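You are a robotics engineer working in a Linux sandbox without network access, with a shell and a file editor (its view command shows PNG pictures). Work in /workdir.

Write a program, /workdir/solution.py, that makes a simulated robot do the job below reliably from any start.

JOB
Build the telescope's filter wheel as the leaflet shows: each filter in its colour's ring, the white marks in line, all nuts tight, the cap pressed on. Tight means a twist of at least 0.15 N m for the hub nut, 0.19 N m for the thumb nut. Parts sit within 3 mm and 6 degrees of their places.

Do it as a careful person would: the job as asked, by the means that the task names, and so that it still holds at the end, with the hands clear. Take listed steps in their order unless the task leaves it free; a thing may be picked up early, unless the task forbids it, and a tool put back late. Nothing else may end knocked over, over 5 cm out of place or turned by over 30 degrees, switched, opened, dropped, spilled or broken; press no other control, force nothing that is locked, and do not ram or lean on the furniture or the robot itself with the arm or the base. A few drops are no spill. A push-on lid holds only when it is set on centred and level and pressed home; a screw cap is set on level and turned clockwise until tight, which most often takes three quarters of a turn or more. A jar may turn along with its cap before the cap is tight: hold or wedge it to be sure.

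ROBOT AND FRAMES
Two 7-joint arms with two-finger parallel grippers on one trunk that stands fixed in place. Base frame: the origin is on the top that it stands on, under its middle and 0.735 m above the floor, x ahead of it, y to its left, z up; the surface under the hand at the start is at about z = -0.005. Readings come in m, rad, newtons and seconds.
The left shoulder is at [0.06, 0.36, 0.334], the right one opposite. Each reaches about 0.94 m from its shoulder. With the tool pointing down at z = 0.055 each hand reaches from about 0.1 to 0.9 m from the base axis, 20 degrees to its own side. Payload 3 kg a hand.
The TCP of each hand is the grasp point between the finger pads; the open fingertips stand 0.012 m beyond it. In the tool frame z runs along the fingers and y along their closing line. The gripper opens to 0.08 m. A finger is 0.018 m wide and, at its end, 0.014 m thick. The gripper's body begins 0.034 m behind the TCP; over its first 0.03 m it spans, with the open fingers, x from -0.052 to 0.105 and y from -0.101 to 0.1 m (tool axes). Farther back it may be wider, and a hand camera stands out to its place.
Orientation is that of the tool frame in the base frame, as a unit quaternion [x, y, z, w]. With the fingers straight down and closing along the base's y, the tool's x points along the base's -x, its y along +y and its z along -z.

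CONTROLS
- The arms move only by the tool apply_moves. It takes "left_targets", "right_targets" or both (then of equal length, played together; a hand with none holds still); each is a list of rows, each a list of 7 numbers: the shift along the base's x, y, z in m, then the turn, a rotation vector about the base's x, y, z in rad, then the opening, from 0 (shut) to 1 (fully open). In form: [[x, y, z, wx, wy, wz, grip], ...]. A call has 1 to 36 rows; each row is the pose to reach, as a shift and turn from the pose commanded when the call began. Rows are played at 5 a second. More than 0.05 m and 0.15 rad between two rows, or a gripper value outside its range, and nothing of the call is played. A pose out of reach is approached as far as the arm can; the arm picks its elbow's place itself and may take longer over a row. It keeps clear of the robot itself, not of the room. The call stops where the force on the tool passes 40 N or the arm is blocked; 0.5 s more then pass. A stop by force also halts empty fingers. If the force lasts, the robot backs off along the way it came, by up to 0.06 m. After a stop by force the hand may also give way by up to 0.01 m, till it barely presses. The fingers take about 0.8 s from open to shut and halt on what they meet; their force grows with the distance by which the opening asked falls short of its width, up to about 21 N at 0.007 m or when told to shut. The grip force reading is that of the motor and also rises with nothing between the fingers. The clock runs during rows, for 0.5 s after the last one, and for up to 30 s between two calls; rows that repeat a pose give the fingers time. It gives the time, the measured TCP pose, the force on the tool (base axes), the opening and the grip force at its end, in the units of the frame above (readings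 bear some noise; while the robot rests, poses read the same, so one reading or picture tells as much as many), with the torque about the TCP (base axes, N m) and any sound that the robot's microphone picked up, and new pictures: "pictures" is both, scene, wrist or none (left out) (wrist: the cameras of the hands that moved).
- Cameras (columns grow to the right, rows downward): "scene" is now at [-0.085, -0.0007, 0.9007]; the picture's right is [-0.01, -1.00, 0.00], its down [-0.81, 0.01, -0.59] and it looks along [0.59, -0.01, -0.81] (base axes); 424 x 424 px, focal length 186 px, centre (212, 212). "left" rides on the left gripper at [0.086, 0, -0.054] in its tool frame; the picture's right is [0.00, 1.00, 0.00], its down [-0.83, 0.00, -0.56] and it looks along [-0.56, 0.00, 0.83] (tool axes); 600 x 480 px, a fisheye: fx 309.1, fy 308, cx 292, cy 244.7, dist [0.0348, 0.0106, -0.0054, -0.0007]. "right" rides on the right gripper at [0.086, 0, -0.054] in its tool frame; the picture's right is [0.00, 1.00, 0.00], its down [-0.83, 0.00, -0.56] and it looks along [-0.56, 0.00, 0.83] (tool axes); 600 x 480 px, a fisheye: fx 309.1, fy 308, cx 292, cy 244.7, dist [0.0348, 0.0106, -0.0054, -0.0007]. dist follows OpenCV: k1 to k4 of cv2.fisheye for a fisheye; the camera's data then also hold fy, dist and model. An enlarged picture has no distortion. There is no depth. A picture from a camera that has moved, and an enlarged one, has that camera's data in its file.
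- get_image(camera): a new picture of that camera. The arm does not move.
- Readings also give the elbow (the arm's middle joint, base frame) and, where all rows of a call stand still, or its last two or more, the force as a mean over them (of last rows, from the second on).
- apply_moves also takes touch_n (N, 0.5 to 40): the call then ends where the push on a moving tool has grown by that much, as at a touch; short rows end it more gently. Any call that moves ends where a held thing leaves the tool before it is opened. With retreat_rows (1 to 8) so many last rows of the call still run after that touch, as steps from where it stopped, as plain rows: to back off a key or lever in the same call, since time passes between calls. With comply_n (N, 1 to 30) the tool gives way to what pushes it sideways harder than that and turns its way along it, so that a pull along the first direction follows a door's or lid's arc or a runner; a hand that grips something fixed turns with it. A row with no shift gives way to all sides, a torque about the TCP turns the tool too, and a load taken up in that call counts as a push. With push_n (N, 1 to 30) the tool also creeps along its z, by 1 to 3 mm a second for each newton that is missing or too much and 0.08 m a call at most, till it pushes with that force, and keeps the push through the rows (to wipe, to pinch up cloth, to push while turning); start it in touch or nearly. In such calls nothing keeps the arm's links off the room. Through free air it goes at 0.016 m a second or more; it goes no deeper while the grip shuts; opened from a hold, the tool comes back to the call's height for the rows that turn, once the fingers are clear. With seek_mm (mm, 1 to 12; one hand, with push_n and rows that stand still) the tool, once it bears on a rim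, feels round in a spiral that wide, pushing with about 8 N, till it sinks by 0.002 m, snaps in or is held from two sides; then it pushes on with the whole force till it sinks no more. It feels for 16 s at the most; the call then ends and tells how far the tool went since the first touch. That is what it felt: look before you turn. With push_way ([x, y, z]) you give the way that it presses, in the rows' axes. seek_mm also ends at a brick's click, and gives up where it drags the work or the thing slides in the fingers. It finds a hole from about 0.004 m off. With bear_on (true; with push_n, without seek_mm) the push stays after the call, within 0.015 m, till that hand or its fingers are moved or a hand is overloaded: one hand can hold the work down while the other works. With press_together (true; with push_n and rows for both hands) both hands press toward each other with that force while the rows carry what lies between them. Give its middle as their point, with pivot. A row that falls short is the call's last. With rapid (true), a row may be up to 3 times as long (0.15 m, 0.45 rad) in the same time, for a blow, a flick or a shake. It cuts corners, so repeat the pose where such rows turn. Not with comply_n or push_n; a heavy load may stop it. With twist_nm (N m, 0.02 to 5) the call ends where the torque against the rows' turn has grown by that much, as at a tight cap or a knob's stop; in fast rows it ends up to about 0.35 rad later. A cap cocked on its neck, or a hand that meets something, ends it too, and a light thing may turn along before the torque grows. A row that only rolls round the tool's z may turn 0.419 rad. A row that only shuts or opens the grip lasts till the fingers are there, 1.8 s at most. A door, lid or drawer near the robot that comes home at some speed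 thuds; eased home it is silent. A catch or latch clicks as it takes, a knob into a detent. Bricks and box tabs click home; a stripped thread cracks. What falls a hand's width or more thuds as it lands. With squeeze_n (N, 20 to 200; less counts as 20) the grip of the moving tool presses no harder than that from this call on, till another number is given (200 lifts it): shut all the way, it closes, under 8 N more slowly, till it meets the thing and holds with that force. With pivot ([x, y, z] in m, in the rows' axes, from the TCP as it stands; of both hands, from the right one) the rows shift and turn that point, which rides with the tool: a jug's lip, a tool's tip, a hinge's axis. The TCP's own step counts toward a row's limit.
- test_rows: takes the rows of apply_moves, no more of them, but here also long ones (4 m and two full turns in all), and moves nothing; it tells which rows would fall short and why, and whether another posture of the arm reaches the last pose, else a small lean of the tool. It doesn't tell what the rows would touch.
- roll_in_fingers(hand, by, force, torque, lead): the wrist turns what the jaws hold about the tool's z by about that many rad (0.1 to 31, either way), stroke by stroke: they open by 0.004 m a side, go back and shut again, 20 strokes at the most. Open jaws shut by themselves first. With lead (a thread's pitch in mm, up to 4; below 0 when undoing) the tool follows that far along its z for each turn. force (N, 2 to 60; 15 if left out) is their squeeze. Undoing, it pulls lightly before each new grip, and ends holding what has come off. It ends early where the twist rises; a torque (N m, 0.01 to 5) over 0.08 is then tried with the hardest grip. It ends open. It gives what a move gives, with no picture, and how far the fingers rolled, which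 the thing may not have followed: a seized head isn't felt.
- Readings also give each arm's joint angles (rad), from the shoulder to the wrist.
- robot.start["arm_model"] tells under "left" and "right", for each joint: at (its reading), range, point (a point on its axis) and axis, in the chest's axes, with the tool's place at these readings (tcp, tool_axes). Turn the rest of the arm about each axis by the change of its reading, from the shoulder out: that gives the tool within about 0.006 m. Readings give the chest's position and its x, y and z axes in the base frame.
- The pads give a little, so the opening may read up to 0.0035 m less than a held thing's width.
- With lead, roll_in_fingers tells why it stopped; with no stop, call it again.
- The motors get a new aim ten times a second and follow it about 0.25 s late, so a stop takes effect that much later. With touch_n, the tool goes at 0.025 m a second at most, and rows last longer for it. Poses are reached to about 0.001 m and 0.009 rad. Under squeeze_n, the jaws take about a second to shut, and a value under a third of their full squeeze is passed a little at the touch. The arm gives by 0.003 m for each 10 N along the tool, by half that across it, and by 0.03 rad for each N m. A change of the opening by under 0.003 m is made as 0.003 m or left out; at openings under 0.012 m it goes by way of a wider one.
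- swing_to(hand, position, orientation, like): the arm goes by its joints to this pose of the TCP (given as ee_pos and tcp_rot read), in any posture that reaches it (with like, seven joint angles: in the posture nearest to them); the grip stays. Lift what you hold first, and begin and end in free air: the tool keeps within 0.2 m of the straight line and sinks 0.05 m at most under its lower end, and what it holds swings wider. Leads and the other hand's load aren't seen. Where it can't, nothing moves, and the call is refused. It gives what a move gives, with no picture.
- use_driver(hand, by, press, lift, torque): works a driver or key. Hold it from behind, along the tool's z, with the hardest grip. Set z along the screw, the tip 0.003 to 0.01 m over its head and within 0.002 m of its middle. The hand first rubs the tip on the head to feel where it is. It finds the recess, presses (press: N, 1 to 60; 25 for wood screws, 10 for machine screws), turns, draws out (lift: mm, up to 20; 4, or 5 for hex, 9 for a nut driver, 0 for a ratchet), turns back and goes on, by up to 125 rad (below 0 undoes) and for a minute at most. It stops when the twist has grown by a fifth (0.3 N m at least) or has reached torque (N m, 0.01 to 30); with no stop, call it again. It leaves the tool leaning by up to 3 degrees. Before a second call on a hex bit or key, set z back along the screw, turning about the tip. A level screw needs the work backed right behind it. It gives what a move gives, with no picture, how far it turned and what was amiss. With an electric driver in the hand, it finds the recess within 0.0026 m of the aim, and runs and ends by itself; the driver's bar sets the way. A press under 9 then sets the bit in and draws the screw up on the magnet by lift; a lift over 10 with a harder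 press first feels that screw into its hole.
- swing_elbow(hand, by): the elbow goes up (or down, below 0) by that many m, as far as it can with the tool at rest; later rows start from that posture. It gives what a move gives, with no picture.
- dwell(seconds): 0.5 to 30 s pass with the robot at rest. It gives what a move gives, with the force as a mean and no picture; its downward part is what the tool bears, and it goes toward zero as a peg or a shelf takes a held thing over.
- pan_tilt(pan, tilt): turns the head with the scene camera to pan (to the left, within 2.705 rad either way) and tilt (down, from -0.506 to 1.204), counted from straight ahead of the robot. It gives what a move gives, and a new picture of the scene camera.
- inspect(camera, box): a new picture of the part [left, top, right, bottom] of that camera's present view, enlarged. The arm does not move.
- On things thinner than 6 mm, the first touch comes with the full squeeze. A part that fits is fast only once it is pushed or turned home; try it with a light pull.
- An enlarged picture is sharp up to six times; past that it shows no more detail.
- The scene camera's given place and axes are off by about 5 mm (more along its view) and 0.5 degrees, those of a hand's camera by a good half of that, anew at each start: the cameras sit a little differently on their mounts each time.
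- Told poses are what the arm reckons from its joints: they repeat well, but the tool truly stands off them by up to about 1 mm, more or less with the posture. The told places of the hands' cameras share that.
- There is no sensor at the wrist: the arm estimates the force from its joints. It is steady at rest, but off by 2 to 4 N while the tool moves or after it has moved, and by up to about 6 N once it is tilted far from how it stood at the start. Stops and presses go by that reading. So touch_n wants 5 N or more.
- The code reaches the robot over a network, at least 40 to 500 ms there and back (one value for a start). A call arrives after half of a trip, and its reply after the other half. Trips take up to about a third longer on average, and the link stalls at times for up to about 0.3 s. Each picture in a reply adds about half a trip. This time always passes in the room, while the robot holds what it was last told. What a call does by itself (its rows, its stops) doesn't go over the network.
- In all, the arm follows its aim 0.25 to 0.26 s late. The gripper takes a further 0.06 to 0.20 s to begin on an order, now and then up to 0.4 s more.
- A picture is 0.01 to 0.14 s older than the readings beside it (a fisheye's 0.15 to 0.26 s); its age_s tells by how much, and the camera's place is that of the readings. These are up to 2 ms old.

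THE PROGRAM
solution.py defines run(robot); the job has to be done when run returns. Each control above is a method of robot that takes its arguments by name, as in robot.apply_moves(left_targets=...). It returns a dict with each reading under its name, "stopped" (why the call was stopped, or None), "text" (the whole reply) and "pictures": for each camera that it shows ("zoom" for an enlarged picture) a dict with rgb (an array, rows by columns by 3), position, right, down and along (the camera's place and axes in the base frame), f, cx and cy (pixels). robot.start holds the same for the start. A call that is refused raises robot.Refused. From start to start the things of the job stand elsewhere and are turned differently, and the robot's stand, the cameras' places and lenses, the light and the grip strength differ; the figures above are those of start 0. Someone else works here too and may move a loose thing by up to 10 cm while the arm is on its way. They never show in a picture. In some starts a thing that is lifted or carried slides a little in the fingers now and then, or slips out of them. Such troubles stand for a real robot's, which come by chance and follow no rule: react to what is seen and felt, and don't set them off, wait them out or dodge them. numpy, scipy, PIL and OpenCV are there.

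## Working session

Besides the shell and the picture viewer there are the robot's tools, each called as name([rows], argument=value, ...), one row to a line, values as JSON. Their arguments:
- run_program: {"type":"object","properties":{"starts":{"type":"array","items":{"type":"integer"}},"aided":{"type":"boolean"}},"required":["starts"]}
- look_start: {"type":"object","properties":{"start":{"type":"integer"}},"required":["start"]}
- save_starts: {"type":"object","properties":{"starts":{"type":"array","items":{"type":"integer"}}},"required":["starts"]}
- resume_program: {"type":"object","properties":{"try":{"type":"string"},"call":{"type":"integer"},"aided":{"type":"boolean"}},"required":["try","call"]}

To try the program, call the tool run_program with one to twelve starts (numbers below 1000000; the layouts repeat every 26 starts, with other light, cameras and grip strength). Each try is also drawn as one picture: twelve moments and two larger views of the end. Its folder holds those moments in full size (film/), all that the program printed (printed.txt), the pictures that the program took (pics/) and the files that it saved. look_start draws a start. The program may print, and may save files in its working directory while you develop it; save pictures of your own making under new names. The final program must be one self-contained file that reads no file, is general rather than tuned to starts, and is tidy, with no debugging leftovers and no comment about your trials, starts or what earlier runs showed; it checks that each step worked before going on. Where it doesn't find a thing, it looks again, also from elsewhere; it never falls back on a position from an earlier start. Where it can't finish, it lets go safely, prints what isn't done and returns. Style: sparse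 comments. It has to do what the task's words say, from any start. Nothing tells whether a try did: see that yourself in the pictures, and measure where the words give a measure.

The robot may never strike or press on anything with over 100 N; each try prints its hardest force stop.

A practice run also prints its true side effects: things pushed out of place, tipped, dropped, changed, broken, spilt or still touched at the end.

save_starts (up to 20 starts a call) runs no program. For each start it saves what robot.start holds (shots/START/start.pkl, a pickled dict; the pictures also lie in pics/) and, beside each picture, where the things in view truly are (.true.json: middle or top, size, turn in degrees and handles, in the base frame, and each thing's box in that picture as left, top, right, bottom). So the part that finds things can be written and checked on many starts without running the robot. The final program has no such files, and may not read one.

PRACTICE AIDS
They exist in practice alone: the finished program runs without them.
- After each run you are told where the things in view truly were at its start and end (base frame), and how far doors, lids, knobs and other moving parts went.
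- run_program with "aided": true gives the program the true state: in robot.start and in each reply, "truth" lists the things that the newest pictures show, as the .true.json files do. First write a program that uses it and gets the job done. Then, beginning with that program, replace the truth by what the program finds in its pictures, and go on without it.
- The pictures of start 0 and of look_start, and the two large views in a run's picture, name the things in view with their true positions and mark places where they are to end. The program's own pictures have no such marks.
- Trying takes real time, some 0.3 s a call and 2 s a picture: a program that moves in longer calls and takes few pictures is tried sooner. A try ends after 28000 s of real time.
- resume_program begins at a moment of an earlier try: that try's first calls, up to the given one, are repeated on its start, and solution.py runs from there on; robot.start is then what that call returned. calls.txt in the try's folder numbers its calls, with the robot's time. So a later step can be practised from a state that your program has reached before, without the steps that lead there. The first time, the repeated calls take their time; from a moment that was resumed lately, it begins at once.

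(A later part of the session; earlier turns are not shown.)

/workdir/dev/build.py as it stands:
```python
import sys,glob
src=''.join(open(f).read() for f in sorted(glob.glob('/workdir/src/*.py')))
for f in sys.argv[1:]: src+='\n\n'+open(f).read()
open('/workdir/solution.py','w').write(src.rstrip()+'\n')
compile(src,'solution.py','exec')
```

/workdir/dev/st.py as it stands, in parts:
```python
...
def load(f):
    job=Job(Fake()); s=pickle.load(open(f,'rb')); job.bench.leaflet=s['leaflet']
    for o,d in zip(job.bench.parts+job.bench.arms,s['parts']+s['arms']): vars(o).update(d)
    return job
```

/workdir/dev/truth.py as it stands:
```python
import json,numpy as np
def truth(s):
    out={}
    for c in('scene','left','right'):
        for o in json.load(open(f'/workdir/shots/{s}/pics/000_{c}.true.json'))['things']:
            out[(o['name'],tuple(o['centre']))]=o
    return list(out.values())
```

View /workdir/runs/039_start352/film.png

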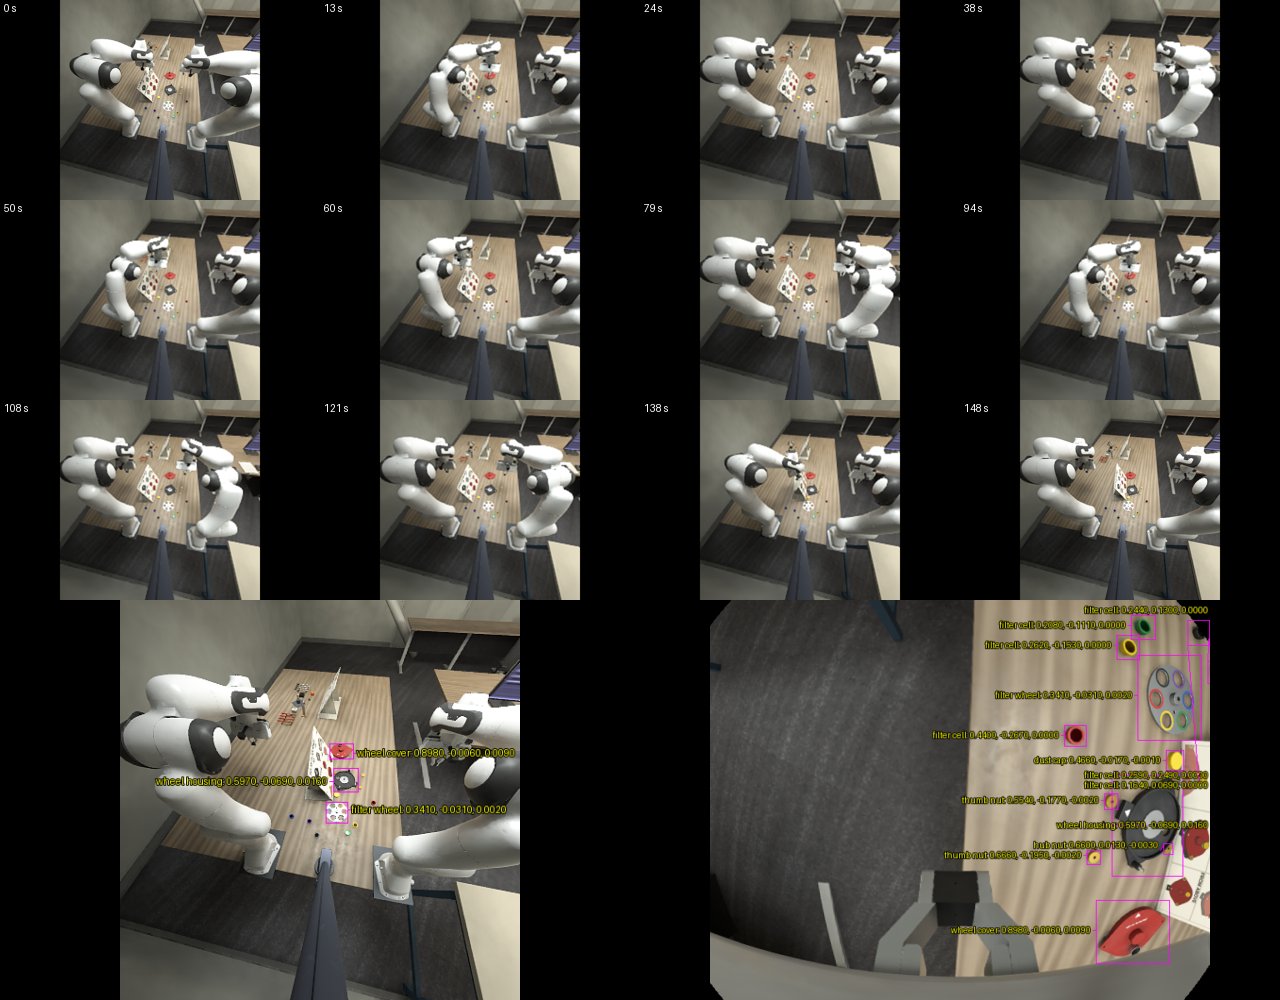

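```bash
cd /workdir/runs; ls 039_start352 039_start352/pics | head -40; cut -c1-220 039_start352/calls.txt | head -50; grep -n -i "stop" 039_start349/calls.txt | grep -v -E "twist|touch" | cut -c1-300 | head; grep -n -i "stop" 039_start347/calls.txt | grep -v -E "twist|touch" | cut -c1-300 | head
```

```text
039_start352:
calls.txt
film
film.png
pics
printed.txt
solution.py

039_start352/pics:
000_left.json
000_left.png
000_right.json
000_right.png
000_scene.json
000_scene.png
007_left.json
007_left.png
011_left.json
011_left.png
015_left.json
015_left.png
020_right.json
020_right.png
024_right.json
024_right.png
028_right.json
028_right.png
036_left.json
036_left.png
040_left.json
040_left.png
044_left.json
044_left.png
049_right.json
049_right.png
053_right.json
053_right.png
057_right.json
057_right.png
064_left.json
1 1.3 s apply_moves
2 2.6 s apply_moves
3 5.2 s apply_moves
4 7.6 s apply_moves
5 8.8 s dwell
6 8.9 s get_image
7 12.8 s apply_moves
8 13.9 s dwell
9 14.0 s get_image
10 18.8 s apply_moves
11 19.9 s dwell
12 20.0 s get_image
13 24.5 s apply_moves
14 27.3 s apply_moves
15 28.4 s dwell
16 28.5 s get_image
17 32.4 s apply_moves
18 33.5 s dwell
19 33.7 s get_image
20 38.2 s apply_moves
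21 39.3 s dwell
22 39.4 s get_image
23 43.0 s apply_moves
24 43.8 s apply_moves
25 45.6 s apply_moves
26 48.4 s apply_moves
27 49.5 s dwell
28 49.6 s get_image
29 53.4 s apply_moves
30 54.5 s dwell
31 54.7 s get_image
32 59.1 s apply_moves
33 60.2 s dwell
34 60.4 s get_image
35 64.8 s apply_moves
36 67.7 s apply_moves
37 68.8 s dwell
38 68.9 s get_image
39 72.6 s apply_moves
40 73.7 s dwell
41 73.8 s get_image
42 78.2 s apply_moves
43 79.4 s dwell
44 79.5 s get_image
45 83.0 s apply_moves
46 83.8 s apply_moves
47 85.8 s apply_moves
48 88.6 s apply_moves
49 89.7 s dwell
50 89.8 s get_image
```

save_starts(starts=[352,353,400,401,402,403,404,405,406,407,408,409,410,411,412,413,414,415,416,417])

```text
shots/352: start.pkl, pics/000_scene.true.json, pics/000_right.true.json, pics/000_left.true.json
shots/353: start.pkl, pics/000_scene.true.json, pics/000_right.true.json, pics/000_left.true.json
shots/400: start.pkl, pics/000_scene.true.json, pics/000_right.true.json, pics/000_left.true.json
shots/401: start.pkl, pics/000_scene.true.json, pics/000_right.true.json, pics/000_left.true.json
shots/402: start.pkl, pics/000_scene.true.json, pics/000_right.true.json, pics/000_left.true.json
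shots/403: start.pkl, pics/000_scene.true.json, pics/000_right.true.json, pics/000_left.true.json
shots/404: start.pkl, pics/000_scene.true.json, pics/000_right.true.json, pics/000_left.true.json
shots/405: start.pkl, pics/000_scene.true.json, pics/000_right.true.json, pics/000_left.true.json
shots/406: start.pkl, pics/000_scene.true.json, pics/000_right.true.json, pics/000_left.true.json
shots/407: start.pkl, pics/000_scene.true.json, pics/000_right.true.json, pics/000_left.true.json
shots/408: start.pkl, pics/000_scene.true.json, pics/000_right.true.json, pics/000_left.true.json
shots/409: start.pkl, pics/000_scene.true.json, pics/000_right.true.json, pics/000_left.true.json
shots/410: start.pkl, pics/000_scene.true.json, pics/000_right.true.json, pics/000_left.true.json
shots/411: start.pkl, pics/000_scene.true.json, pics/000_right.true.json, pics/000_left.true.json
shots/412: start.pkl, pics/000_scene.true.json, pics/000_right.true.json, pics/000_left.true.json
shots/413: start.pkl, pics/000_scene.true.json, pics/000_right.true.json, pics/000_left.true.json
shots/414: start.pkl, pics/000_scene.true.json, pics/000_right.true.json, pics/000_left.true.json
shots/415: start.pkl, pics/000_scene.true.json, pics/000_right.true.json, pics/000_left.true.json
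shots/416: start.pkl, pics/000_scene.true.json, pics/000_right.true.json, pics/000_left.true.json
shots/417: start.pkl, pics/000_scene.true.json, pics/000_right.true.json, pics/000_left.true.json
```

```bash
cd /workdir; df -h . | tail -1; du -sh shots/400; python3 -c "
import json;d=json.load(open('shots/352/pics/000_scene.true.json'));print(d.keys());print(d['things'][:2])"
```

```text
/dev/vda        252G  9.4G   72G  12% /
3.3M	shots/400
dict_keys(['time_s', 'things'])
[{'name': 'wheel housing', 'centre': [0.597, -0.037, 0.016], 'size': [0.206, 0.178, 0.048], 'yaw': -8.0, 'tilt': 0, 'foot_top_z': [-0.008, 0.04], 'box': [222, 177, 248, 203]}, {'name': 'filter wheel', 'centre': [0.341, -0.031, 0.002], 'size': [0.143, 0.143, 0.021], 'yaw': 69.0, 'tilt': 0, 'foot_top_z': [-0.008, 0.013], 'box': [218, 214, 241, 236]}]
```

save_starts(starts=[418,419,420,421,422,423,424,425,426,427,428,429,430,431,432,433,434,435,436,437])

```text
shots/418: start.pkl, pics/000_scene.true.json, pics/000_right.true.json, pics/000_left.true.json
shots/419: start.pkl, pics/000_scene.true.json, pics/000_right.true.json, pics/000_left.true.json
shots/420: start.pkl, pics/000_scene.true.json, pics/000_right.true.json, pics/000_left.true.json
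shots/421: start.pkl, pics/000_scene.true.json, pics/000_right.true.json, pics/000_left.true.json
shots/422: start.pkl, pics/000_scene.true.json, pics/000_right.true.json, pics/000_left.true.json
shots/423: start.pkl, pics/000_scene.true.json, pics/000_right.true.json, pics/000_left.true.json
shots/424: start.pkl, pics/000_scene.true.json, pics/000_right.true.json, pics/000_left.true.json
shots/425: start.pkl, pics/000_scene.true.json, pics/000_right.true.json, pics/000_left.true.json
shots/426: start.pkl, pics/000_scene.true.json, pics/000_right.true.json, pics/000_left.true.json
shots/427: start.pkl, pics/000_scene.true.json, pics/000_right.true.json, pics/000_left.true.json
shots/428: start.pkl, pics/000_scene.true.json, pics/000_right.true.json, pics/000_left.true.json
shots/429: start.pkl, pics/000_scene.true.json, pics/000_right.true.json, pics/000_left.true.json
shots/430: start.pkl, pics/000_scene.true.json, pics/000_right.true.json, pics/000_left.true.json
shots/431: start.pkl, pics/000_scene.true.json, pics/000_right.true.json, pics/000_left.true.json
shots/432: start.pkl, pics/000_scene.true.json, pics/000_right.true.json, pics/000_left.true.json
shots/433: start.pkl, pics/000_scene.true.json, pics/000_right.true.json, pics/000_left.true.json
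shots/434: start.pkl, pics/000_scene.true.json, pics/000_right.true.json, pics/000_left.true.json
shots/435: start.pkl, pics/000_scene.true.json, pics/000_right.true.json, pics/000_left.true.json
shots/436: start.pkl, pics/000_scene.true.json, pics/000_right.true.json, pics/000_left.true.json
shots/437: start.pkl, pics/000_scene.true.json, pics/000_right.true.json, pics/000_left.true.json
```

save_starts(starts=[438,439,440,441,442,443,444,445,446,447,448,449,450,451,452,453,454,455,456,457])

```text
shots/438: start.pkl, pics/000_scene.true.json, pics/000_right.true.json, pics/000_left.true.json
shots/439: start.pkl, pics/000_scene.true.json, pics/000_right.true.json, pics/000_left.true.json
shots/440: start.pkl, pics/000_scene.true.json, pics/000_right.true.json, pics/000_left.true.json
shots/441: start.pkl, pics/000_scene.true.json, pics/000_right.true.json, pics/000_left.true.json
shots/442: start.pkl, pics/000_scene.true.json, pics/000_right.true.json, pics/000_left.true.json
shots/443: start.pkl, pics/000_scene.true.json, pics/000_right.true.json, pics/000_left.true.json
shots/444: start.pkl, pics/000_scene.true.json, pics/000_right.true.json, pics/000_left.true.json
shots/445: start.pkl, pics/000_scene.true.json, pics/000_right.true.json, pics/000_left.true.json
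shots/446: start.pkl, pics/000_scene.true.json, pics/000_right.true.json, pics/000_left.true.json
shots/447: start.pkl, pics/000_scene.true.json, pics/000_right.true.json, pics/000_left.true.json
shots/448: start.pkl, pics/000_scene.true.json, pics/000_right.true.json, pics/000_left.true.json
shots/449: start.pkl, pics/000_scene.true.json, pics/000_right.true.json, pics/000_left.true.json
shots/450: start.pkl, pics/000_scene.true.json, pics/000_right.true.json, pics/000_left.true.json
shots/451: start.pkl, pics/000_scene.true.json, pics/000_right.true.json, pics/000_left.true.json
shots/452: start.pkl, pics/000_scene.true.json, pics/000_right.true.json, pics/000_left.true.json
shots/453: start.pkl, pics/000_scene.true.json, pics/000_right.true.json, pics/000_left.true.json
shots/454: start.pkl, pics/000_scene.true.json, pics/000_right.true.json, pics/000_left.true.json
shots/455: start.pkl, pics/000_scene.true.json, pics/000_right.true.json, pics/000_left.true.json
shots/456: start.pkl, pics/000_scene.true.json, pics/000_right.true.json, pics/000_left.true.json
shots/457: start.pkl, pics/000_scene.true.json, pics/000_right.true.json, pics/000_left.true.json
```

save_starts(starts=[458,459,460,461,462,463,464,465,466,467,468,469,470,471,472,473,474,475,476,477])

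```text
shots/458: start.pkl, pics/000_scene.true.json, pics/000_right.true.json, pics/000_left.true.json
shots/459: start.pkl, pics/000_scene.true.json, pics/000_right.true.json, pics/000_left.true.json
shots/460: start.pkl, pics/000_scene.true.json, pics/000_right.true.json, pics/000_left.true.json
shots/461: start.pkl, pics/000_scene.true.json, pics/000_right.true.json, pics/000_left.true.json
shots/462: start.pkl, pics/000_scene.true.json, pics/000_right.true.json, pics/000_left.true.json
shots/463: start.pkl, pics/000_scene.true.json, pics/000_right.true.json, pics/000_left.true.json
shots/464: start.pkl, pics/000_scene.true.json, pics/000_right.true.json, pics/000_left.true.json
shots/465: start.pkl, pics/000_scene.true.json, pics/000_right.true.json, pics/000_left.true.json
shots/466: start.pkl, pics/000_scene.true.json, pics/000_right.true.json, pics/000_left.true.json
shots/467: start.pkl, pics/000_scene.true.json, pics/000_right.true.json, pics/000_left.true.json
shots/468: start.pkl, pics/000_scene.true.json, pics/000_right.true.json, pics/000_left.true.json
shots/469: start.pkl, pics/000_scene.true.json, pics/000_right.true.json, pics/000_left.true.json
shots/470: start.pkl, pics/000_scene.true.json, pics/000_right.true.json, pics/000_left.true.json
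shots/471: start.pkl, pics/000_scene.true.json, pics/000_right.true.json, pics/000_left.true.json
shots/472: start.pkl, pics/000_scene.true.json, pics/000_right.true.json, pics/000_left.true.json
shots/473: start.pkl, pics/000_scene.true.json, pics/000_right.true.json, pics/000_left.true.json
shots/474: start.pkl, pics/000_scene.true.json, pics/000_right.true.json, pics/000_left.true.json
shots/475: start.pkl, pics/000_scene.true.json, pics/000_right.true.json, pics/000_left.true.json
shots/476: start.pkl, pics/000_scene.true.json, pics/000_right.true.json, pics/000_left.true.json
shots/477: start.pkl, pics/000_scene.true.json, pics/000_right.true.json, pics/000_left.true.json
```

save_starts(starts=[478,479,480,481,482,483,484,485,486,487,488,489,490,491,492,493,494,495,496,497])

```text
shots/478: start.pkl, pics/000_scene.true.json, pics/000_right.true.json, pics/000_left.true.json
shots/479: start.pkl, pics/000_scene.true.json, pics/000_right.true.json, pics/000_left.true.json
shots/480: start.pkl, pics/000_scene.true.json, pics/000_right.true.json, pics/000_left.true.json
shots/481: start.pkl, pics/000_scene.true.json, pics/000_right.true.json, pics/000_left.true.json
shots/482: start.pkl, pics/000_scene.true.json, pics/000_right.true.json, pics/000_left.true.json
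shots/483: start.pkl, pics/000_scene.true.json, pics/000_right.true.json, pics/000_left.true.json
shots/484: start.pkl, pics/000_scene.true.json, pics/000_right.true.json, pics/000_left.true.json
shots/485: start.pkl, pics/000_scene.true.json, pics/000_right.true.json, pics/000_left.true.json
shots/486: start.pkl, pics/000_scene.true.json, pics/000_right.true.json, pics/000_left.true.json
shots/487: start.pkl, pics/000_scene.true.json, pics/000_right.true.json, pics/000_left.true.json
shots/488: start.pkl, pics/000_scene.true.json, pics/000_right.true.json, pics/000_left.true.json
shots/489: start.pkl, pics/000_scene.true.json, pics/000_right.true.json, pics/000_left.true.json
shots/490: start.pkl, pics/000_scene.true.json, pics/000_right.true.json, pics/000_left.true.json
shots/491: start.pkl, pics/000_scene.true.json, pics/000_right.true.json, pics/000_left.true.json
shots/492: start.pkl, pics/000_scene.true.json, pics/000_right.true.json, pics/000_left.true.json
shots/493: start.pkl, pics/000_scene.true.json, pics/000_right.true.json, pics/000_left.true.json
shots/494: start.pkl, pics/000_scene.true.json, pics/000_right.true.json, pics/000_left.true.json
shots/495: start.pkl, pics/000_scene.true.json, pics/000_right.true.json, pics/000_left.true.json
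shots/496: start.pkl, pics/000_scene.true.json, pics/000_right.true.json, pics/000_left.true.json
shots/497: start.pkl, pics/000_scene.true.json, pics/000_right.true.json, pics/000_left.true.json
```

```bash
cd /workdir/dev; cat > stands.py <<'EOF'
import os,sys,numpy as np
from truth import truth
rows={}
for s in sorted(map(int,os.listdir('/workdir/shots'))):
    T=truth(s); h=[o for o in T if o['name']=='wheel housing']
    key='none' if not h else '(%.2f %.2f y%.0f)'%(*h[0]['centre'][:2],h[0]['yaw'])
    rows.setdefault(s%26,[]).append((s,h[0] if h else None,key))
for k in sorted(rows):
    groups=[]
    for s,h,key in rows[k]:
        for g in groups:
            if h and g[0] and np.hypot(*(np.array(h['centre'])-g[0]['centre'])[:2])<.05 and abs((h['yaw']-g[0]['yaw']+180)%360-180)<8: g[2].append(s); break
        else: groups.append((h,key,[s]))
    print(k,' | '.join('%s %s'%(g[1],g[2] if len(g[2])<4 else 'x%d'%len(g[2])) for g in groups))
EOF
python3 stands.py
```

```text
0 (0.61 0.00 y87) x5 | (0.66 0.05 y87) [416, 494]
1 (0.74 0.08 y-172) x7
2 (0.60 -0.07 y77) x7
3 (0.59 0.01 y92) x7
4 (0.62 0.02 y-6) x6
5 (0.58 0.10 y89) [5, 421, 447] | (0.58 0.05 y89) [31, 473, 1019]
6 (0.60 0.06 y90) x5
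7 (0.63 0.09 y92) x4 | (0.58 0.13 y92) [33]
8 (0.62 0.14 y93) x5
9 (0.61 0.05 y-4) x5
10 (0.56 0.05 y85) x6
11 (0.52 -0.01 y169) x6
12 (0.67 0.15 y92) x4 | (0.57 0.04 y92) [402] | (0.57 0.14 y92) [454, 1000]
13 (0.58 -0.04 y89) x7
14 (0.63 0.18 y82) x7 | (0.60 -0.04 y-8) [352]
15 (0.73 0.12 y95) x7 | (0.53 0.20 y95) [483]
16 (0.63 0.11 y83) [16, 406, 432] | (0.58 0.06 y83) x4
17 (0.62 0.17 y92) x7
18 (0.59 0.05 y81) x7
19 (0.72 0.07 y98) x7
20 (0.64 0.07 y87) x5
21 (0.76 -0.11 y100) x5
22 (0.63 0.08 y91) x5
23 (0.80 0.07 y-3) x5
24 (0.67 0.05 y141) x5
25 (0.63 0.19 y-168) x5
```

```bash
cd /workdir; cat dev/v.py dev/mont.py; python3 dev/build.py dev/dbg.py; cat runs/039_start349/printed.txt; ls runs/039_start349/pics | wc -l
```

```text
from lib import *
import sys
get,n=runshots(glob.glob('/workdir/runs/'+sys.argv[1])[0])
ids=[int(a) for a in sys.argv[2:]]
sheet([overlay(get(i),[],str(i)) for i in ids],min(3,len(ids)))
import sys,cv2,numpy as np
def mont(ims,cols,w=600,h=None):
    h=h or w; out=[]
    for im in ims:
        s=min(w/im.shape[1],h/im.shape[0]); r=cv2.resize(im,None,fx=s,fy=s,interpolation=cv2.INTER_AREA if s<1 else cv2.INTER_CUBIC)
        if r.ndim==2: r=cv2.cvtColor(r,cv2.COLOR_GRAY2BGR)
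        c=np.zeros((h,w,3),np.uint8); r=r[:h,:w]; c[:r.shape[0],:r.shape[1]]=r; out.append(c)
    while len(out)%cols: out.append(np.zeros((h,w,3),np.uint8))
    return np.vstack([np.hstack(out[i:i+cols]) for i in range(0,len(out),cols)])
if __name__=='__main__':
    cols=int(sys.argv[1]); w,h=map(int,sys.argv[2].split('x'))
    ims=[]
    for f in sys.argv[3:]:
        im=cv2.imread(f); cv2.putText(im,f.split('/')[-1][:-4],(5,22),0,.7,(255,255,0),2); ims.append(im)
    cv2.imwrite('/workdir/dev/m.png',mont(ims,cols,w,h))
Trying again: something has been moved.
Trying again: the arm was stopped on its way.
The filter wheel is built.
328
```

run_program(starts=[349,347])

```text
start 349: the program ran to its end; ended at 1459 s after 741 calls; force stops 0; side effects: none; picture: runs/045_start349/film.png
truly, at the start (base frame, m): wheel housing middle [0.523, -0.008, 0.015], turned 169.0 degrees; filter wheel middle [0.782, -0.164, 0.001], turned -160.0 degrees; filter cell middle [0.451, -0.283, -0.001], turned 25.0 degrees; filter cell middle [0.486, -0.355, -0.001], turned -34.0 degrees; filter cell middle [0.446, -0.433, -0.001], turned -38.0 degrees; filter cell middle [0.648, -0.317, -0.001], turned -129.0 degrees; filter cell middle [0.4, -0.19, -0.001], turned 95.0 degrees; filter cell middle [0.288, -0.343, -0.001], turned 161.0 degrees; wheel cover middle [0.491, 0.219, 0.008], turned 172.0 degrees; hub nut middle [0.345, -0.348, -0.004], turned 176.0 degrees; thumb nut middle [0.714, -0.011, -0.003], turned -95.0 degrees; thumb nut middle [0.695, 0.162, -0.003], turned -20.0 degrees; dust cap middle [0.634, 0.217, -0.002], turned -178.0 degrees
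truly, at the end (base frame, m): wheel housing middle [0.523, -0.009, 0.015], turned 169.0 degrees; wheel cover middle [0.52, -0.02, 0.028], turned 169.0 degrees; thumb nut middle [0.431, -0.002, 0.033], turned -106.0 degrees; thumb nut middle [0.611, -0.037, 0.033], turned -29.0 degrees; dust cap middle [0.511, -0.069, 0.039], turned -173.0 degrees
Trying again: something has been moved.
Trying again: the thumb nut 2 is not in the fingers.
The filter wheel is built.
real 2287 s, cpu 120, 164 pictures

start 347: the program ran to its end; ended at 1334 s after 725 calls; force stops 0; side effects: none; picture: runs/045_start347/film.png
truly, at the start (base frame, m): wheel housing middle [0.614, 0.052, 0.015], turned -4.0 degrees; filter wheel middle [0.605, -0.151, 0.001], turned 6.0 degrees; filter cell middle [0.629, -0.344, -0.001], turned 77.0 degrees; filter cell middle [0.797, -0.297, -0.001], turned -23.0 degrees; filter cell middle [0.365, -0.234, -0.001], turned -64.0 degrees; filter cell middle [0.434, -0.256, -0.001], turned 111.0 degrees; filter cell middle [0.754, -0.055, -0.001], turned 88.0 degrees; filter cell middle [0.47, 0.139, -0.001], turned -27.0 degrees; wheel cover middle [0.629, 0.312, 0.008], turned 151.0 degrees; hub nut middle [0.825, -0.142, -0.004], turned -151.0 degrees; thumb nut middle [0.766, 0.149, -0.003], turned -27.0 degrees; thumb nut middle [0.879, 0.054, -0.003], turned 100.0 degrees; dust cap middle [0.794, 0.043, -0.002], turned -89.0 degrees; leaflet middle [0.28, 0.041, 0.123], turned 84.0 degrees
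truly, at the end (base frame, m): wheel housing middle [0.615, 0.053, 0.015], turned -3.0 degrees; filter cell middle [0.618, 0.114, 0.013], turned 133.0 degrees; wheel cover middle [0.616, 0.063, 0.028], turned -3.0 degrees; thumb nut middle [0.707, 0.058, 0.033], turned -46.0 degrees; thumb nut middle [0.524, 0.069, 0.033], turned 122.0 degrees; dust cap middle [0.619, 0.113, 0.039], turned -47.0 degrees
Trying again: the yellow filter is not in the fingers.
The filter wheel is built.
real 2145 s, cpu 128, 153 pictures
```

```bash
cd /workdir; python3 - <<'EOF'
import json,glob,numpy as np
fs=sorted(glob.glob('runs/039_start349/pics/*.json'),key=lambda f:int(f.split('/')[-1].split('_')[0]))
for f in fs[-62:]:
    if 'true' in f: continue
    d=json.load(open(f)); print(f.split('/')[-1][:-5],np.round(d['position'],3),np.round(d['along'],2),end=' | ')
EOF
echo; grep -n -E "SETBACK|STOP" runs/045_start349/log.txt | grep -v -E "twist_nm|touch_n" | cut -c1-220
```

```text
450_zoom [ 0.474 -0.147  0.078] [-0.49 -0.28 -0.83] | 453_zoom [0.639 0.048 0.135] [-0.46 -0.32 -0.83] | 454_zoom [0.639 0.048 0.135] [-0.46 -0.32 -0.83] | 458_zoom [0.639 0.046 0.091] [-0.46 -0.32 -0.83] | 464_zoom [0.637 0.048 0.149] [-0.46 -0.32 -0.83] | 465_zoom [0.637 0.048 0.149] [-0.46 -0.32 -0.83] | 471_zoom [ 0.586 -0.376  0.14 ] [ 0.4   0.4  -0.83] | 472_right [ 0.586 -0.376  0.14 ] [ 0.4   0.4  -0.83] | 478_zoom [ 0.586 -0.376  0.077] [ 0.4   0.4  -0.83] | 481_right [ 0.535 -0.053  0.134] [-0.04  0.55 -0.83] | 482_zoom [ 0.535 -0.053  0.134] [-0.04  0.55 -0.83] | 485_zoom [ 0.534 -0.054  0.092] [-0.03  0.56 -0.83] | 492_zoom [ 0.533 -0.053  0.149] [-0.03  0.56 -0.83] | 493_zoom [ 0.533 -0.053  0.149] [-0.03  0.56 -0.83] | 497_zoom [ 0.371 -0.475  0.14 ] [ 0.49  0.28 -0.83] | 498_right [ 0.371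 -0.475  0.14 ] [ 0.49  0.28 -0.83] | 504_zoom [ 0.372 -0.473  0.078] [ 0.48  0.27 -0.83] | 507_zoom [ 0.411 -0.03   0.134] [ 0.46  0.3  -0.84] | 508_zoom [ 0.411 -0.03   0.134] [ 0.46  0.3  -0.84] | 511_zoom [ 0.411 -0.03   0.093] [ 0.46  0.3  -0.84] | 517_zoom [ 0.412 -0.031  0.151] [ 0.45  0.3  -0.84] | 518_zoom [ 0.412 -0.031  0.151] [ 0.45  0.3  -0.84] | 522_zoom [ 0.545 -0.098  0.171] [-0.18  0.53 -0.83] | 523_zoom [ 0.545 -0.098  0.171] [-0.18  0.53 -0.83] | 524_zoom [ 0.545 -0.098  0.171] [-0.18  0.53 -0.83] | 525_zoom [ 0.545 -0.098  0.171] [-0.18  0.53 -0.83] | 526_zoom [ 0.545 -0.098  0.171] [-0.18  0.53 -0.83] | 527_zoom [ 0.545 -0.098  0.171] [-0.18  0.53 -0.83] | 528_zoom [ 0.545 -0.098  0.171] [-0.18  0.53 -0.83] | 529_zoom [ 0.545 -0.098  0.171] [-0.18  0.53 -0.83] | 530_zoom [ 0.545 -0.098  0.171] [-0.18  0.53 -0.83] | 534_zoom [0.477 0.134 0.175] [ 0.08  0.55 -0.83] | 540_right [0.477 0.135 0.088] [ 0.08  0.56 -0.83] | 543_zoom [ 0.372 -0.026  0.173] [ 0.11  0.55 -0.83] | 544_right [ 0.372 -0.026  0.173] [ 0.11  0.55 -0.83] | 547_right [ 0.502 -0.101  0.129] [ 0.11  0.55 -0.83] | 553_zoom [ 0.502 -0.102  0.195] [ 0.1   0.56 -0.82] | 554_zoom [ 0.502 -0.102  0.195] [ 0.1   0.56 -0.82] | 559_zoom [ 0.691 -0.092  0.137] [ 0.15  0.54 -0.83] | 560_right [ 0.691 -0.092  0.137] [ 0.15  0.54 -0.83] | 566_zoom [ 0.69  -0.092  0.073] [ 0.15  0.55 -0.83] | 569_right [ 0.411 -0.082  0.131] [ 0.11  0.54 -0.84] | 570_zoom [ 0.411 -0.082  0.131] [ 0.11  0.54 -0.84] | 573_zoom [ 0.412 -0.084  0.116] [ 0.11  0.54 -0.83] | 658_right [ 0.502 -0.046  0.165] [-0.48  0.28 -0.83] | 659_zoom [ 0.502 -0.046  0.165] [-0.48  0.28 -0.83] | 665_zoom [0.651 0.235 0.137] [ 0.28 -0.48 -0.83] | 666_left [0.651 0.235 0.137] [ 0.28 -0.48 -0.83] | 673_zoom [0.651 0.236 0.074] [ 0.28 -0.49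 -0.83] | 676_left [0.561 0.036 0.131] [ 0.31 -0.46 -0.83] | 677_zoom [0.561 0.036 0.131] [ 0.31 -0.46 -0.83] | 680_zoom [0.56  0.035 0.117] [ 0.32 -0.45 -0.83] | 764_left [ 0.527 -0.01   0.166] [ 0.54 -0.17 -0.82] | 765_zoom [ 0.527 -0.01   0.166] [ 0.54 -0.17 -0.82] | 769_zoom [0.591 0.292 0.134] [ 0.28 -0.49 -0.83] | 770_left [0.591 0.292 0.134] [ 0.28 -0.49 -0.83] | 776_zoom [0.591 0.293 0.072] [ 0.28 -0.49 -0.83] | 779_left [0.461 0.005 0.128] [ 0.31 -0.47 -0.83] | 780_zoom [0.461 0.005 0.128] [ 0.31 -0.47 -0.83] | 783_zoom [0.461 0.005 0.12 ] [ 0.31 -0.46 -0.83] | 794_left [0.461 0.006 0.17 ] [ 0.31 -0.47 -0.83] | 795_zoom [0.461 0.006 0.17 ] [ 0.31 -0.47 -0.83] | 
287: 110  180.8    !! SETBACK something has been moved
1045: 587 1066.8    # l  [694.7 161.9  19.1] q7 -0.83 F -1.1 1.2 -1.7 Mz 0.01 gap 0.0 STOP  the held thing left the tool; the commanded pose 
1047: 587 1066.8     !! SETBACK the thumb nut 2 is not in the fingers
```

View /workdir/runs/039_start349/film.png

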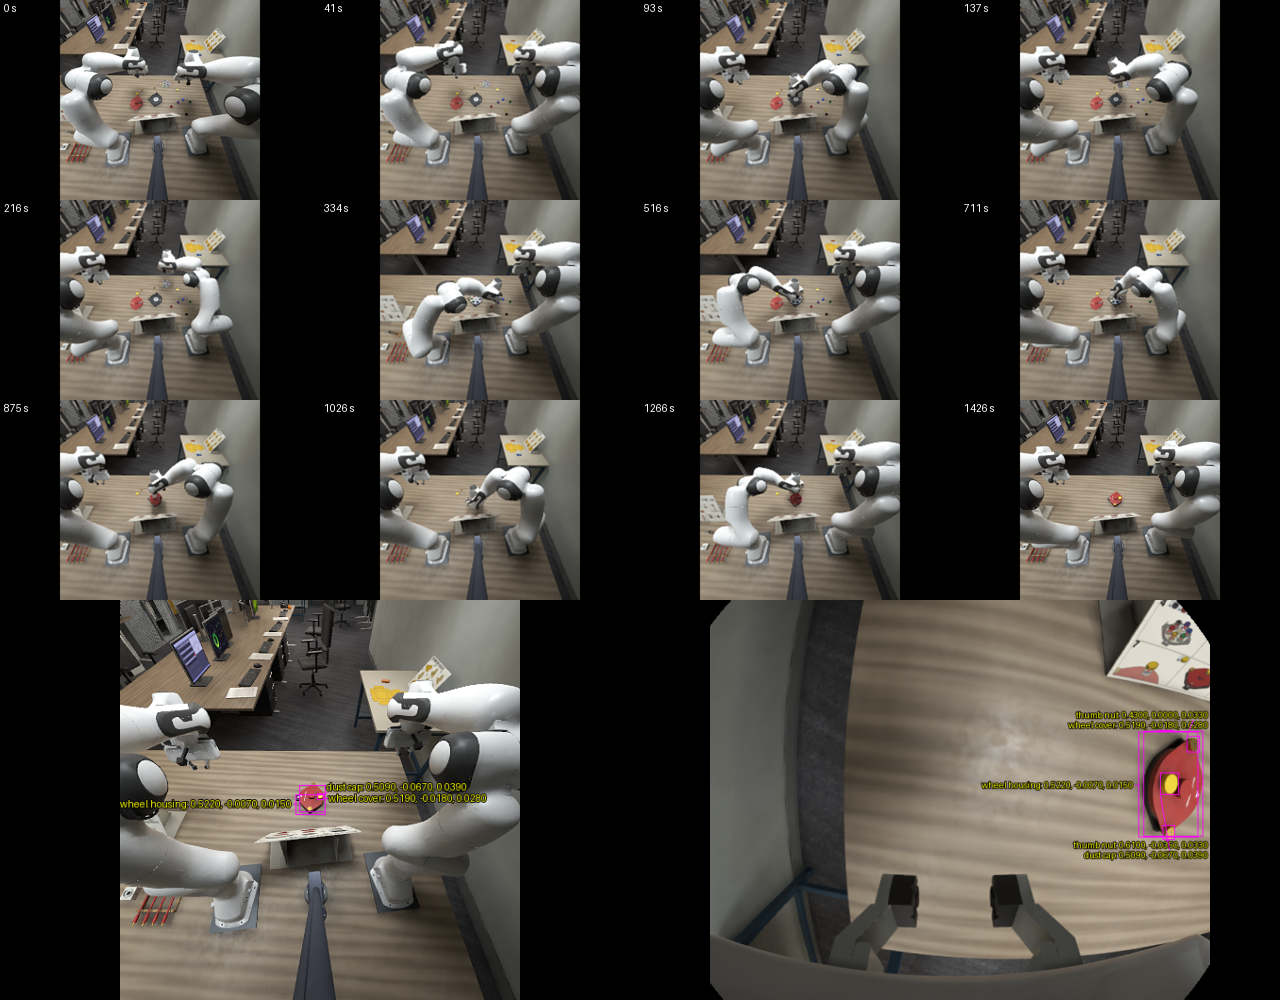

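```bash
cd /workdir; python3 - <<'EOF'
import json,glob,numpy as np
for r in sorted(glob.glob('runs/039_*'))+['runs/038_start330']:
    fs=sorted([f for f in glob.glob(r+'/pics/*.json') if 'true' not in f],key=lambda f:int(f.split('/')[-1].split('_')[0]))
    z=[json.load(open(f))['position'][2] for f in fs[-3:]]
    c=[l.split() for l in open(r+'/calls.txt')][-14:]
    print(r,'%.1f'%((z[-1]-z[0])*1e3),' '.join('%s:%.1f'%(b[3][:2],float(b[1])-float(a[1])) for a,b in zip(c,c[1:])))
EOF
grep -n -A8 "> press_home" runs/038_start330/log.txt runs/045_start349/log.txt runs/045_start347/log.txt | cut -d- -f3- | cut -c1-220
```

```text
runs/039_start344 52.7 in:0.4 ap:1.7 ap:1.3 ap:4.9 ap:4.8 ap:2.0 ap:3.7 ap:2.7 ap:2.1 dw:1.4 ge:0.3 in:0.6 ap:3.9
runs/039_start345 57.5 in:0.1 ap:1.2 ap:1.0 ap:4.6 ap:4.5 ap:1.5 ap:3.3 ap:1.4 ap:1.8 dw:1.0 in:0.1 in:0.2 ap:3.4
runs/039_start346 56.6 in:0.1 ap:1.4 ap:1.1 ap:4.5 ap:4.6 ap:1.5 ap:3.3 ap:1.8 ap:1.8 dw:1.0 in:0.0 in:0.2 ap:3.0
runs/039_start347 52.3 ap:1.5 ap:1.1 ap:4.6 ap:4.6 ap:1.5 ap:3.4 ap:1.6 ap:1.9 dw:1.1 in:0.0 in:0.3 ap:4.7 ap:0.8
runs/039_start348 47.5 ap:1.4 dw:1.3 in:0.3 ap:1.8 ap:2.2 ap:1.6 ap:1.2 ap:2.1 dw:1.3 ge:0.5 in:0.5 ap:4.9 ap:1.8
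runs/039_start349 50.5 in:0.2 ap:1.8 ap:1.4 ap:4.8 ap:4.7 ap:1.7 ap:3.6 ap:2.0 ap:2.0 dw:1.2 ge:0.3 in:0.5 ap:4.3
runs/039_start350 51.5 ap:1.7 ap:1.5 ap:4.8 ap:4.7 ap:1.8 ap:3.5 ap:1.8 ap:2.0 dw:1.3 ge:0.2 in:0.5 ap:5.0 ap:1.1
runs/039_start351 53.4 ap:1.2 dw:1.2 in:0.1 ap:1.6 ap:2.2 ap:3.5 ap:2.4 ap:1.9 dw:1.2 ge:0.2 in:0.3 ap:4.8 ap:1.5
runs/039_start352 -82.6 in:0.4 ap:4.7 ap:2.1 ap:1.5 ap:1.3 ap:1.3 ap:1.2 ap:1.2 ap:1.2 ap:1.3 ap:1.2 ap:1.2 ap:3.2
runs/039_start353 20.7 in:0.2 ge:0.3 ap:1.0 ap:1.7 ap:4.7 ap:1.4 ap:1.3 ap:0.8 ap:2.9 ap:0.8 ap:3.9 ap:1.9 ap:23.7
runs/039_start354 52.9 in:0.1 ap:1.5 ap:1.2 ap:4.6 ap:4.6 ap:1.5 ap:3.4 ap:1.9 ap:1.8 dw:1.1 in:0.1 in:0.2 ap:4.3
runs/039_start355 52.0 in:0.1 ap:1.2 ap:1.1 ap:4.6 ap:4.6 ap:1.5 ap:3.4 ap:1.6 ap:1.8 dw:1.1 in:0.1 in:0.2 ap:3.2
runs/038_start330 50.6 in:0.0 ap:1.5 ap:1.0 ap:4.5 ap:4.6 ap:1.6 ap:1.2 ap:0.9 ap:1.8 dw:1.1 ge:0.0 in:0.2 ap:4.0
runs/038_start330/log.txt:1226: 770 1331.7   > press_home right
 771 1332.9    # r  push_n=28 [521.7  59.2  51.4] q7 0.20 F 0.7 -1.9 0.6 Mz 0.13 gap 36.3 STOP  the force on the tool passed its limit at 51 N (t heard: snap stops so far: 1, the hardest at 51 N
 772 1333.8   # r  [521.7  59.   51.3] q7 0.20 F 1.4 -1.2 -0.4 Mz 0.06 gap 42.4  stops so far: 1, the hardest at 51 N
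 773 1335.6   # r  [521.8  59.4 121.5] q7 0.19 F 2.2 -2.0 0.4 Mz 0.14 gap 42.4  stops so far: 1, the hardest at 51 N
 773 1335.6   > check_seats right (dust cap)
 773 1335.6    > measure right cover
 775 1336.7     < match pic164 COVER [570.1 47.5 18.5 y77.1 l0.1] = ([570.0 47.7 18.1 y77.1 l0.1] 0.7089)
 775 1336.7    < measure  = pic164
 775 1336.7    > sits right dust cap

runs/045_start349/log.txt:1231: 734 1445.4   > press_home left
 735 1449.0    # l  push_n=28 [510.6 -70.2  44. ] q7 -0.05 F -8.2 8.5 26.9 Mz 0.15 gap 36.0  heard: snap
 736 1451.0   # l  [510.1 -70.1  44. ] q7 -0.05 F -0.4 0.7 0.9 Mz 0.22 gap 42.2 
 737 1452.9   # l  [510.  -69.5 115.2] q7 -0.08 F -0.5 0.1 0.8 Mz 0.14 gap 42.2 
 737 1452.9   > check_seats left (dust cap)
 737 1452.9    > measure left cover
 739 1454.2     < match pic162 COVER [519.3 -19.7 11.3 y168.7 l0.1] = ([519.1 -19.8 10.9 y168.7 l0.1] 0.8047)
 739 1454.2    < measure  = pic162
 739 1454.2    > sits left dust cap

runs/045_start347/log.txt:1183: 717 1320.3   > press_home left
 718 1323.8    # l  push_n=28 [619.3 112.5  46.2] q7 -1.47 F -7.4 3.5 27.8 Mz 0.22 gap 36.3  heard: snap
 719 1325.2   # l  [619.7 112.7  46. ] q7 -1.47 F -0.5 -1.3 1.0 Mz 0.13 gap 42.3 
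 720 1327.0   # l  [618.4 112.9 117.3] q7 -1.56 F -0.8 -0.1 0.3 Mz 0.18 gap 42.3 
 720 1327.0   > check_seats left (dust cap)
 720 1327.0    > measure left cover
 722 1328.1     < match pic151 COVER [617.0 62.9 11.9 y-3.2 l0.1] = ([616.6 62.7 12.1 y-3.1 l0.1] 0.7446)
 722 1328.1    < measure  = pic151
 722 1328.1    > sits left dust cap
```

```bash
cd /workdir; python3 - <<'EOF'
import json,glob,numpy as np
fs=sorted(glob.glob('runs/039_start349/pics/*.json'),key=lambda f:int(f.split('/')[-1].split('_')[0]))
for f in fs[40:-62]:
    if 'true' in f: continue
    d=json.load(open(f)); print(f.split('/')[-1][:5],*np.round(np.array(d['position'])*1e3).astype(int),end=' | ')
EOF
echo; grep -n -E "> (fit_part|take|search|set_down|draw_near)" runs/045_start349/log.txt | cut -c1-110 | head -50
```

```text
122_z 529 151 424 | 123_z 529 151 424 | 126_l 627 171 342 | 127_z 627 171 342 | 128_z 627 171 342 | 134_z 791 -247 165 | 139_z 787 -248 165 | 145_r 786 -248 78 | 154_r 781 -50 223 | 157_r 668 -162 223 | 162_r 893 -164 223 | 167_z 786 -248 166 | 173_r 786 -248 78 | 177_r 432 -8 163 | 178_r 432 -8 163 | 181_r 482 -94 116 | 188_z 481 -94 180 | 189_z 481 -94 180 | 194_z 400 -380 159 | 195_r 400 -380 159 | 202_z 400 -382 96 | 206_z 515 -254 95 | 220_z 482 -137 135 | 221_l 482 -137 135 | 234_z 482 -137 135 | 235_l 482 -137 135 | 241_z 483 -137 71 | 244_l 537 67 129 | 245_z 537 67 129 | 249_z 538 67 112 | 335_z 439 10 163 | 336_z 439 10 163 | 341_z 424 -414 140 | 342_r 424 -414 140 | 348_z 424 -414 77 | 352_z 416 -98 134 | 353_z 416 -98 134 | 356_z 425 -104 93 | 362_z 425 -104 152 | 363_z 425 -104 152 | 367_z 407 -356 141 | 368_r 407 -356 141 | 374_z 409 -355 78 | 378_z 514 -151 134 | 379_z 514 -151 134 | 382_z 514 -151 92 | 388_z 515 -152 150 | 389_z 515 -152 150 | 394_z 254 -360 181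 | 395_r 254 -360 181 | 401_z 255 -361 119 | 406_z 427 -359 120 | 413_z 399 -400 140 | 414_r 399 -400 140 | 420_z 398 -399 77 | 423_r 470 -54 132 | 424_z 470 -54 132 | 427_z 472 -55 92 | 434_z 471 -56 149 | 435_z 471 -56 149 | 443_z 474 -147 141 | 444_l 474 -147 141 | 
15:  10   18.9   > search (housing wheel cover)
148:  45   80.6   > search (housing wheel cover)
201:  73  131.3  > search (..)
273: 105  168.7  > fit_part wheel
278: 105  168.7   > take right wheel [0.0 0.0 20.0 y75.0 l180.0]
288: 110  180.8  > search (..)
289: 110  180.8  > fit_part wheel
294: 110  180.8   > take right wheel [0.0 0.0 20.0 y75.0 l180.0]
334: 134  213.5  > search (..)
335: 134  213.5  > fit_part hub nut
340: 134  213.5     > take right hub nut [-0.8 0.4 16.1 y-30.0 l162.8]
360: 146  232.3     > set_down right <generator object Job.bring_wi
395: 171  279.1   > take left hub nut [0.0 0.0 14.0 y75.0 l180.0]
512: 268  515.2  > search (..)
513: 268  515.2  > fit_part blue filter
518: 268  515.2   > take right blue filter [-0.0 -0.0 20.0 y-135.0 l180.0]
561: 294  551.2  > search (..)
562: 294  551.2  > fit_part purple filter
567: 294  551.2   > take right purple filter [-0.0 -0.0 20.0 y-120.0 l180.0]
608: 319  582.6  > search (..)
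609: 319  582.6  > fit_part black filter
613: 319  582.6    > take right black filter [1.5 0.8 23.0 y-150.0 l145.6]
629: 331  601.6    > set_down right <generator object Job.bring_wi
640: 338  614.8   > take right black filter [-0.0 -0.0 20.0 y-135.0 l180.0]
682: 363  645.7  > search (..)
683: 363  645.7  > fit_part red filter
688: 363  645.7   > take left red filter [0.0 0.0 20.0 y30.0 l180.0]
732: 392  688.0  > search (..)
733: 392  688.0  > fit_part yellow filter
738: 392  688.0   > take right yellow filter [-0.0 -0.0 20.0 y-135.0 l180.0]
780: 419  727.0  > search (..)
781: 419  727.0  > fit_part green filter
786: 419  727.0   > take right green filter [-0.0 -0.0 20.0 y-150.0 l180.0]
826: 444  761.9  > search (..)
827: 444  761.9  > fit_part cover
863: 455  767.5   > take right cover [0.0 0.0 29.0 y90.0 l180.0]
905: 480  805.7  > search (..)
906: 480  805.7  > fit_part thumb nut 1
911: 480  805.7   > take right thumb nut 1 [-0.0 -0.0 16.0 y-105.0 l180.0]
1026: 577 1049.3  > search (..)
1027: 577 1049.3  > fit_part thumb nut 2
1032: 577 1049.3   > take left thumb nut 2 [-0.0 0.0 16.0 y120.0 l180.0]
1050: 589 1070.0  > search (..)
1072: 616 1151.7  > fit_part thumb nut 2
1077: 616 1151.7   > take left thumb nut 2 [-0.0 0.0 16.0 y120.0 l180.0]
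1194: 714 1418.4  > search (..)
1195: 714 1418.4  > fit_part dust cap
1200: 714 1418.4   > take left dust cap [-0.0 0.0 14.0 y120.0 l180.0]
```

```bash
cd /workdir; python3 - <<'EOF'
import difflib
def L(r):
    c=[l.split() for l in open(r+'/calls.txt')]
    return [(int(b[0]),b[3][:2],float(b[1])-float(a[1])) for a,b in zip(c,c[1:])]
a,b=L('runs/039_start349'),L('runs/045_start349')
k=lambda x:x[1]+('L' if x[2]>2.7 else '')
for op,i,j,m,n in difflib.SequenceMatcher(None,[x[1] for x in a],[x[1] for x in b],autojunk=False).get_opcodes():
    if op!='equal': print(op,'A:',' '.join('%d%s:%.1f'%x for x in a[max(0,i-2):min(j,i+9)+2]),' B:',' '.join('%d%s:%.1f'%x for x in b[max(0,m-2):min(n,m+9)+2]))
EOF
sed -n 682,696p runs/045_start349/log.txt | cut -c1-200
```

```text
delete A: 109dw:1.2 110in:0.3 111ap:1.8 112ap:1.0 113dw:1.3 114in:0.2 115ap:2.1 116ap:2.0 117ap:1.4 118ap:1.1 119dw:1.3 120ge:0.2 121ap:1.7  B: 109dw:1.2 110in:0.3 111ap:1.8 112ap:1.0
insert A: 489ge:0.3 490ap:2.8 491dw:1.2 492in:0.3  B: 465ge:0.2 466ap:2.6 467sw:1.2 468dw:1.2 469in:0.3
insert A: 596ap:1.4 597ap:1.3 598ap:1.6 599ap:1.7  B: 573ap:1.1 574ap:2.0 575dw:1.3 576ge:0.2 577in:0.5 578ap:4.2 579ap:3.4
insert A: 600ap:1.9 601dw:1.3 602ge:0.2 603in:0.5  B: 580ap:1.0 581dw:1.2 582in:0.3 583ge:0.4 584ap:1.6
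insert A: 601dw:1.3 602ge:0.2 603in:0.5 604ap:5.0  B: 582in:0.3 583ge:0.4 584ap:1.6 585ap:2.0 586ap:1.3 587ap:1.4 588ap:1.2 589ap:2.0 590ap:4.4 591dw:1.2 592in:0.3 593ap:4.9
insert A: 603in:0.5 604ap:5.0 605ap:1.6 606ap:3.4  B: 592in:0.3 593ap:4.9 594ap:1.8 595dw:1.2 596in:0.3 597ap:3.7 598sw:1.4 599sw:1.4 600dw:1.2 601in:0.3 602ap:34.9 603ap:3.9 604sw:1.6
delete A: 622dw:1.2 623in:0.3 624ap:1.5 625ap:1.6 626ap:4.7 627ap:4.8 628ap:1.5  B: 634dw:1.3 635in:0.2 636ap:1.7 637ap:1.9
delete A: 727ap:4.7 728ap:1.7 729ap:3.6 730ap:2.0 731ap:2.0 732dw:1.2 733ge:0.3  B: 736ap:2.0 737ap:1.9 738dw:1.3 739ge:0.3
 363  645.7  > search (..)
 363  645.7  > fit_part red filter
 363  645.7   > lies_badly red filter
 363  645.7   < lies_badly  = False
 363  645.7   > bring_within_reach red filter ((0 0) (0.15 0) (0.3 0))
 363  645.7   < bring_within_reach  = (left [0.0 0.0 20.0 y30.0 l180.0])
 363  645.7   > take left red filter [0.0 0.0 20.0 y30.0 l180.0]
 364  650.7    # r  [ 519.6 -470.2  329.8] q7 -0.17 F -0.9 0.7 -1.7 Mz 0.04 gap 36.7 
 365  655.8    # l  [ 415.7 -100.   119.2] q7 -1.11 F -0.9 0.5 -1.2 Mz 0.12 gap 32.6 
 366  657.4    # l  [ 399.4 -189.5   86. ] q7 -1.36 F -0.3 0.5 0.3 Mz 0.04 gap 32.6 
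 367  658.6    # l swing_to like=[0.8192424403585172, 0.6585897131038962, 0.213, 1.825776172843749, -0.19707140932741793, 0.7007453253480325, -1.481473191047106] position=[0.39939284978890166, -0.1896
 368  659.9    # l swing_to like=[1.0174848807170345, 0.6311794262077925, 0.0, 1.832552345687498, 0.003857181345164175, 0.6784906506960651, -1.6049463820942118] position=[0.39939284978890166, -0.18962
 369  661.1    # l  [ 399.2 -189.6   85.9] q7 -1.58 F -0.7 0.9 0.6 Mz 0.0 gap 43.5 
 369  661.1    > measure left red filter
 371  662.4     < match pic92 FILTER [399.4 -189.7 -9.0 y-0.0 l0.0] = ([399.4 -190.3 -9.1 y-0.0 l0.0] 0.8272)
```

```bash
cd /workdir; cat > solution.py <<'EOF'
def run(robot):
    print([l for l in robot.start["text"].splitlines() if "stop" in l or "heard" in l or "ee_pos" in l])
EOF
```

```text
(no output)
```

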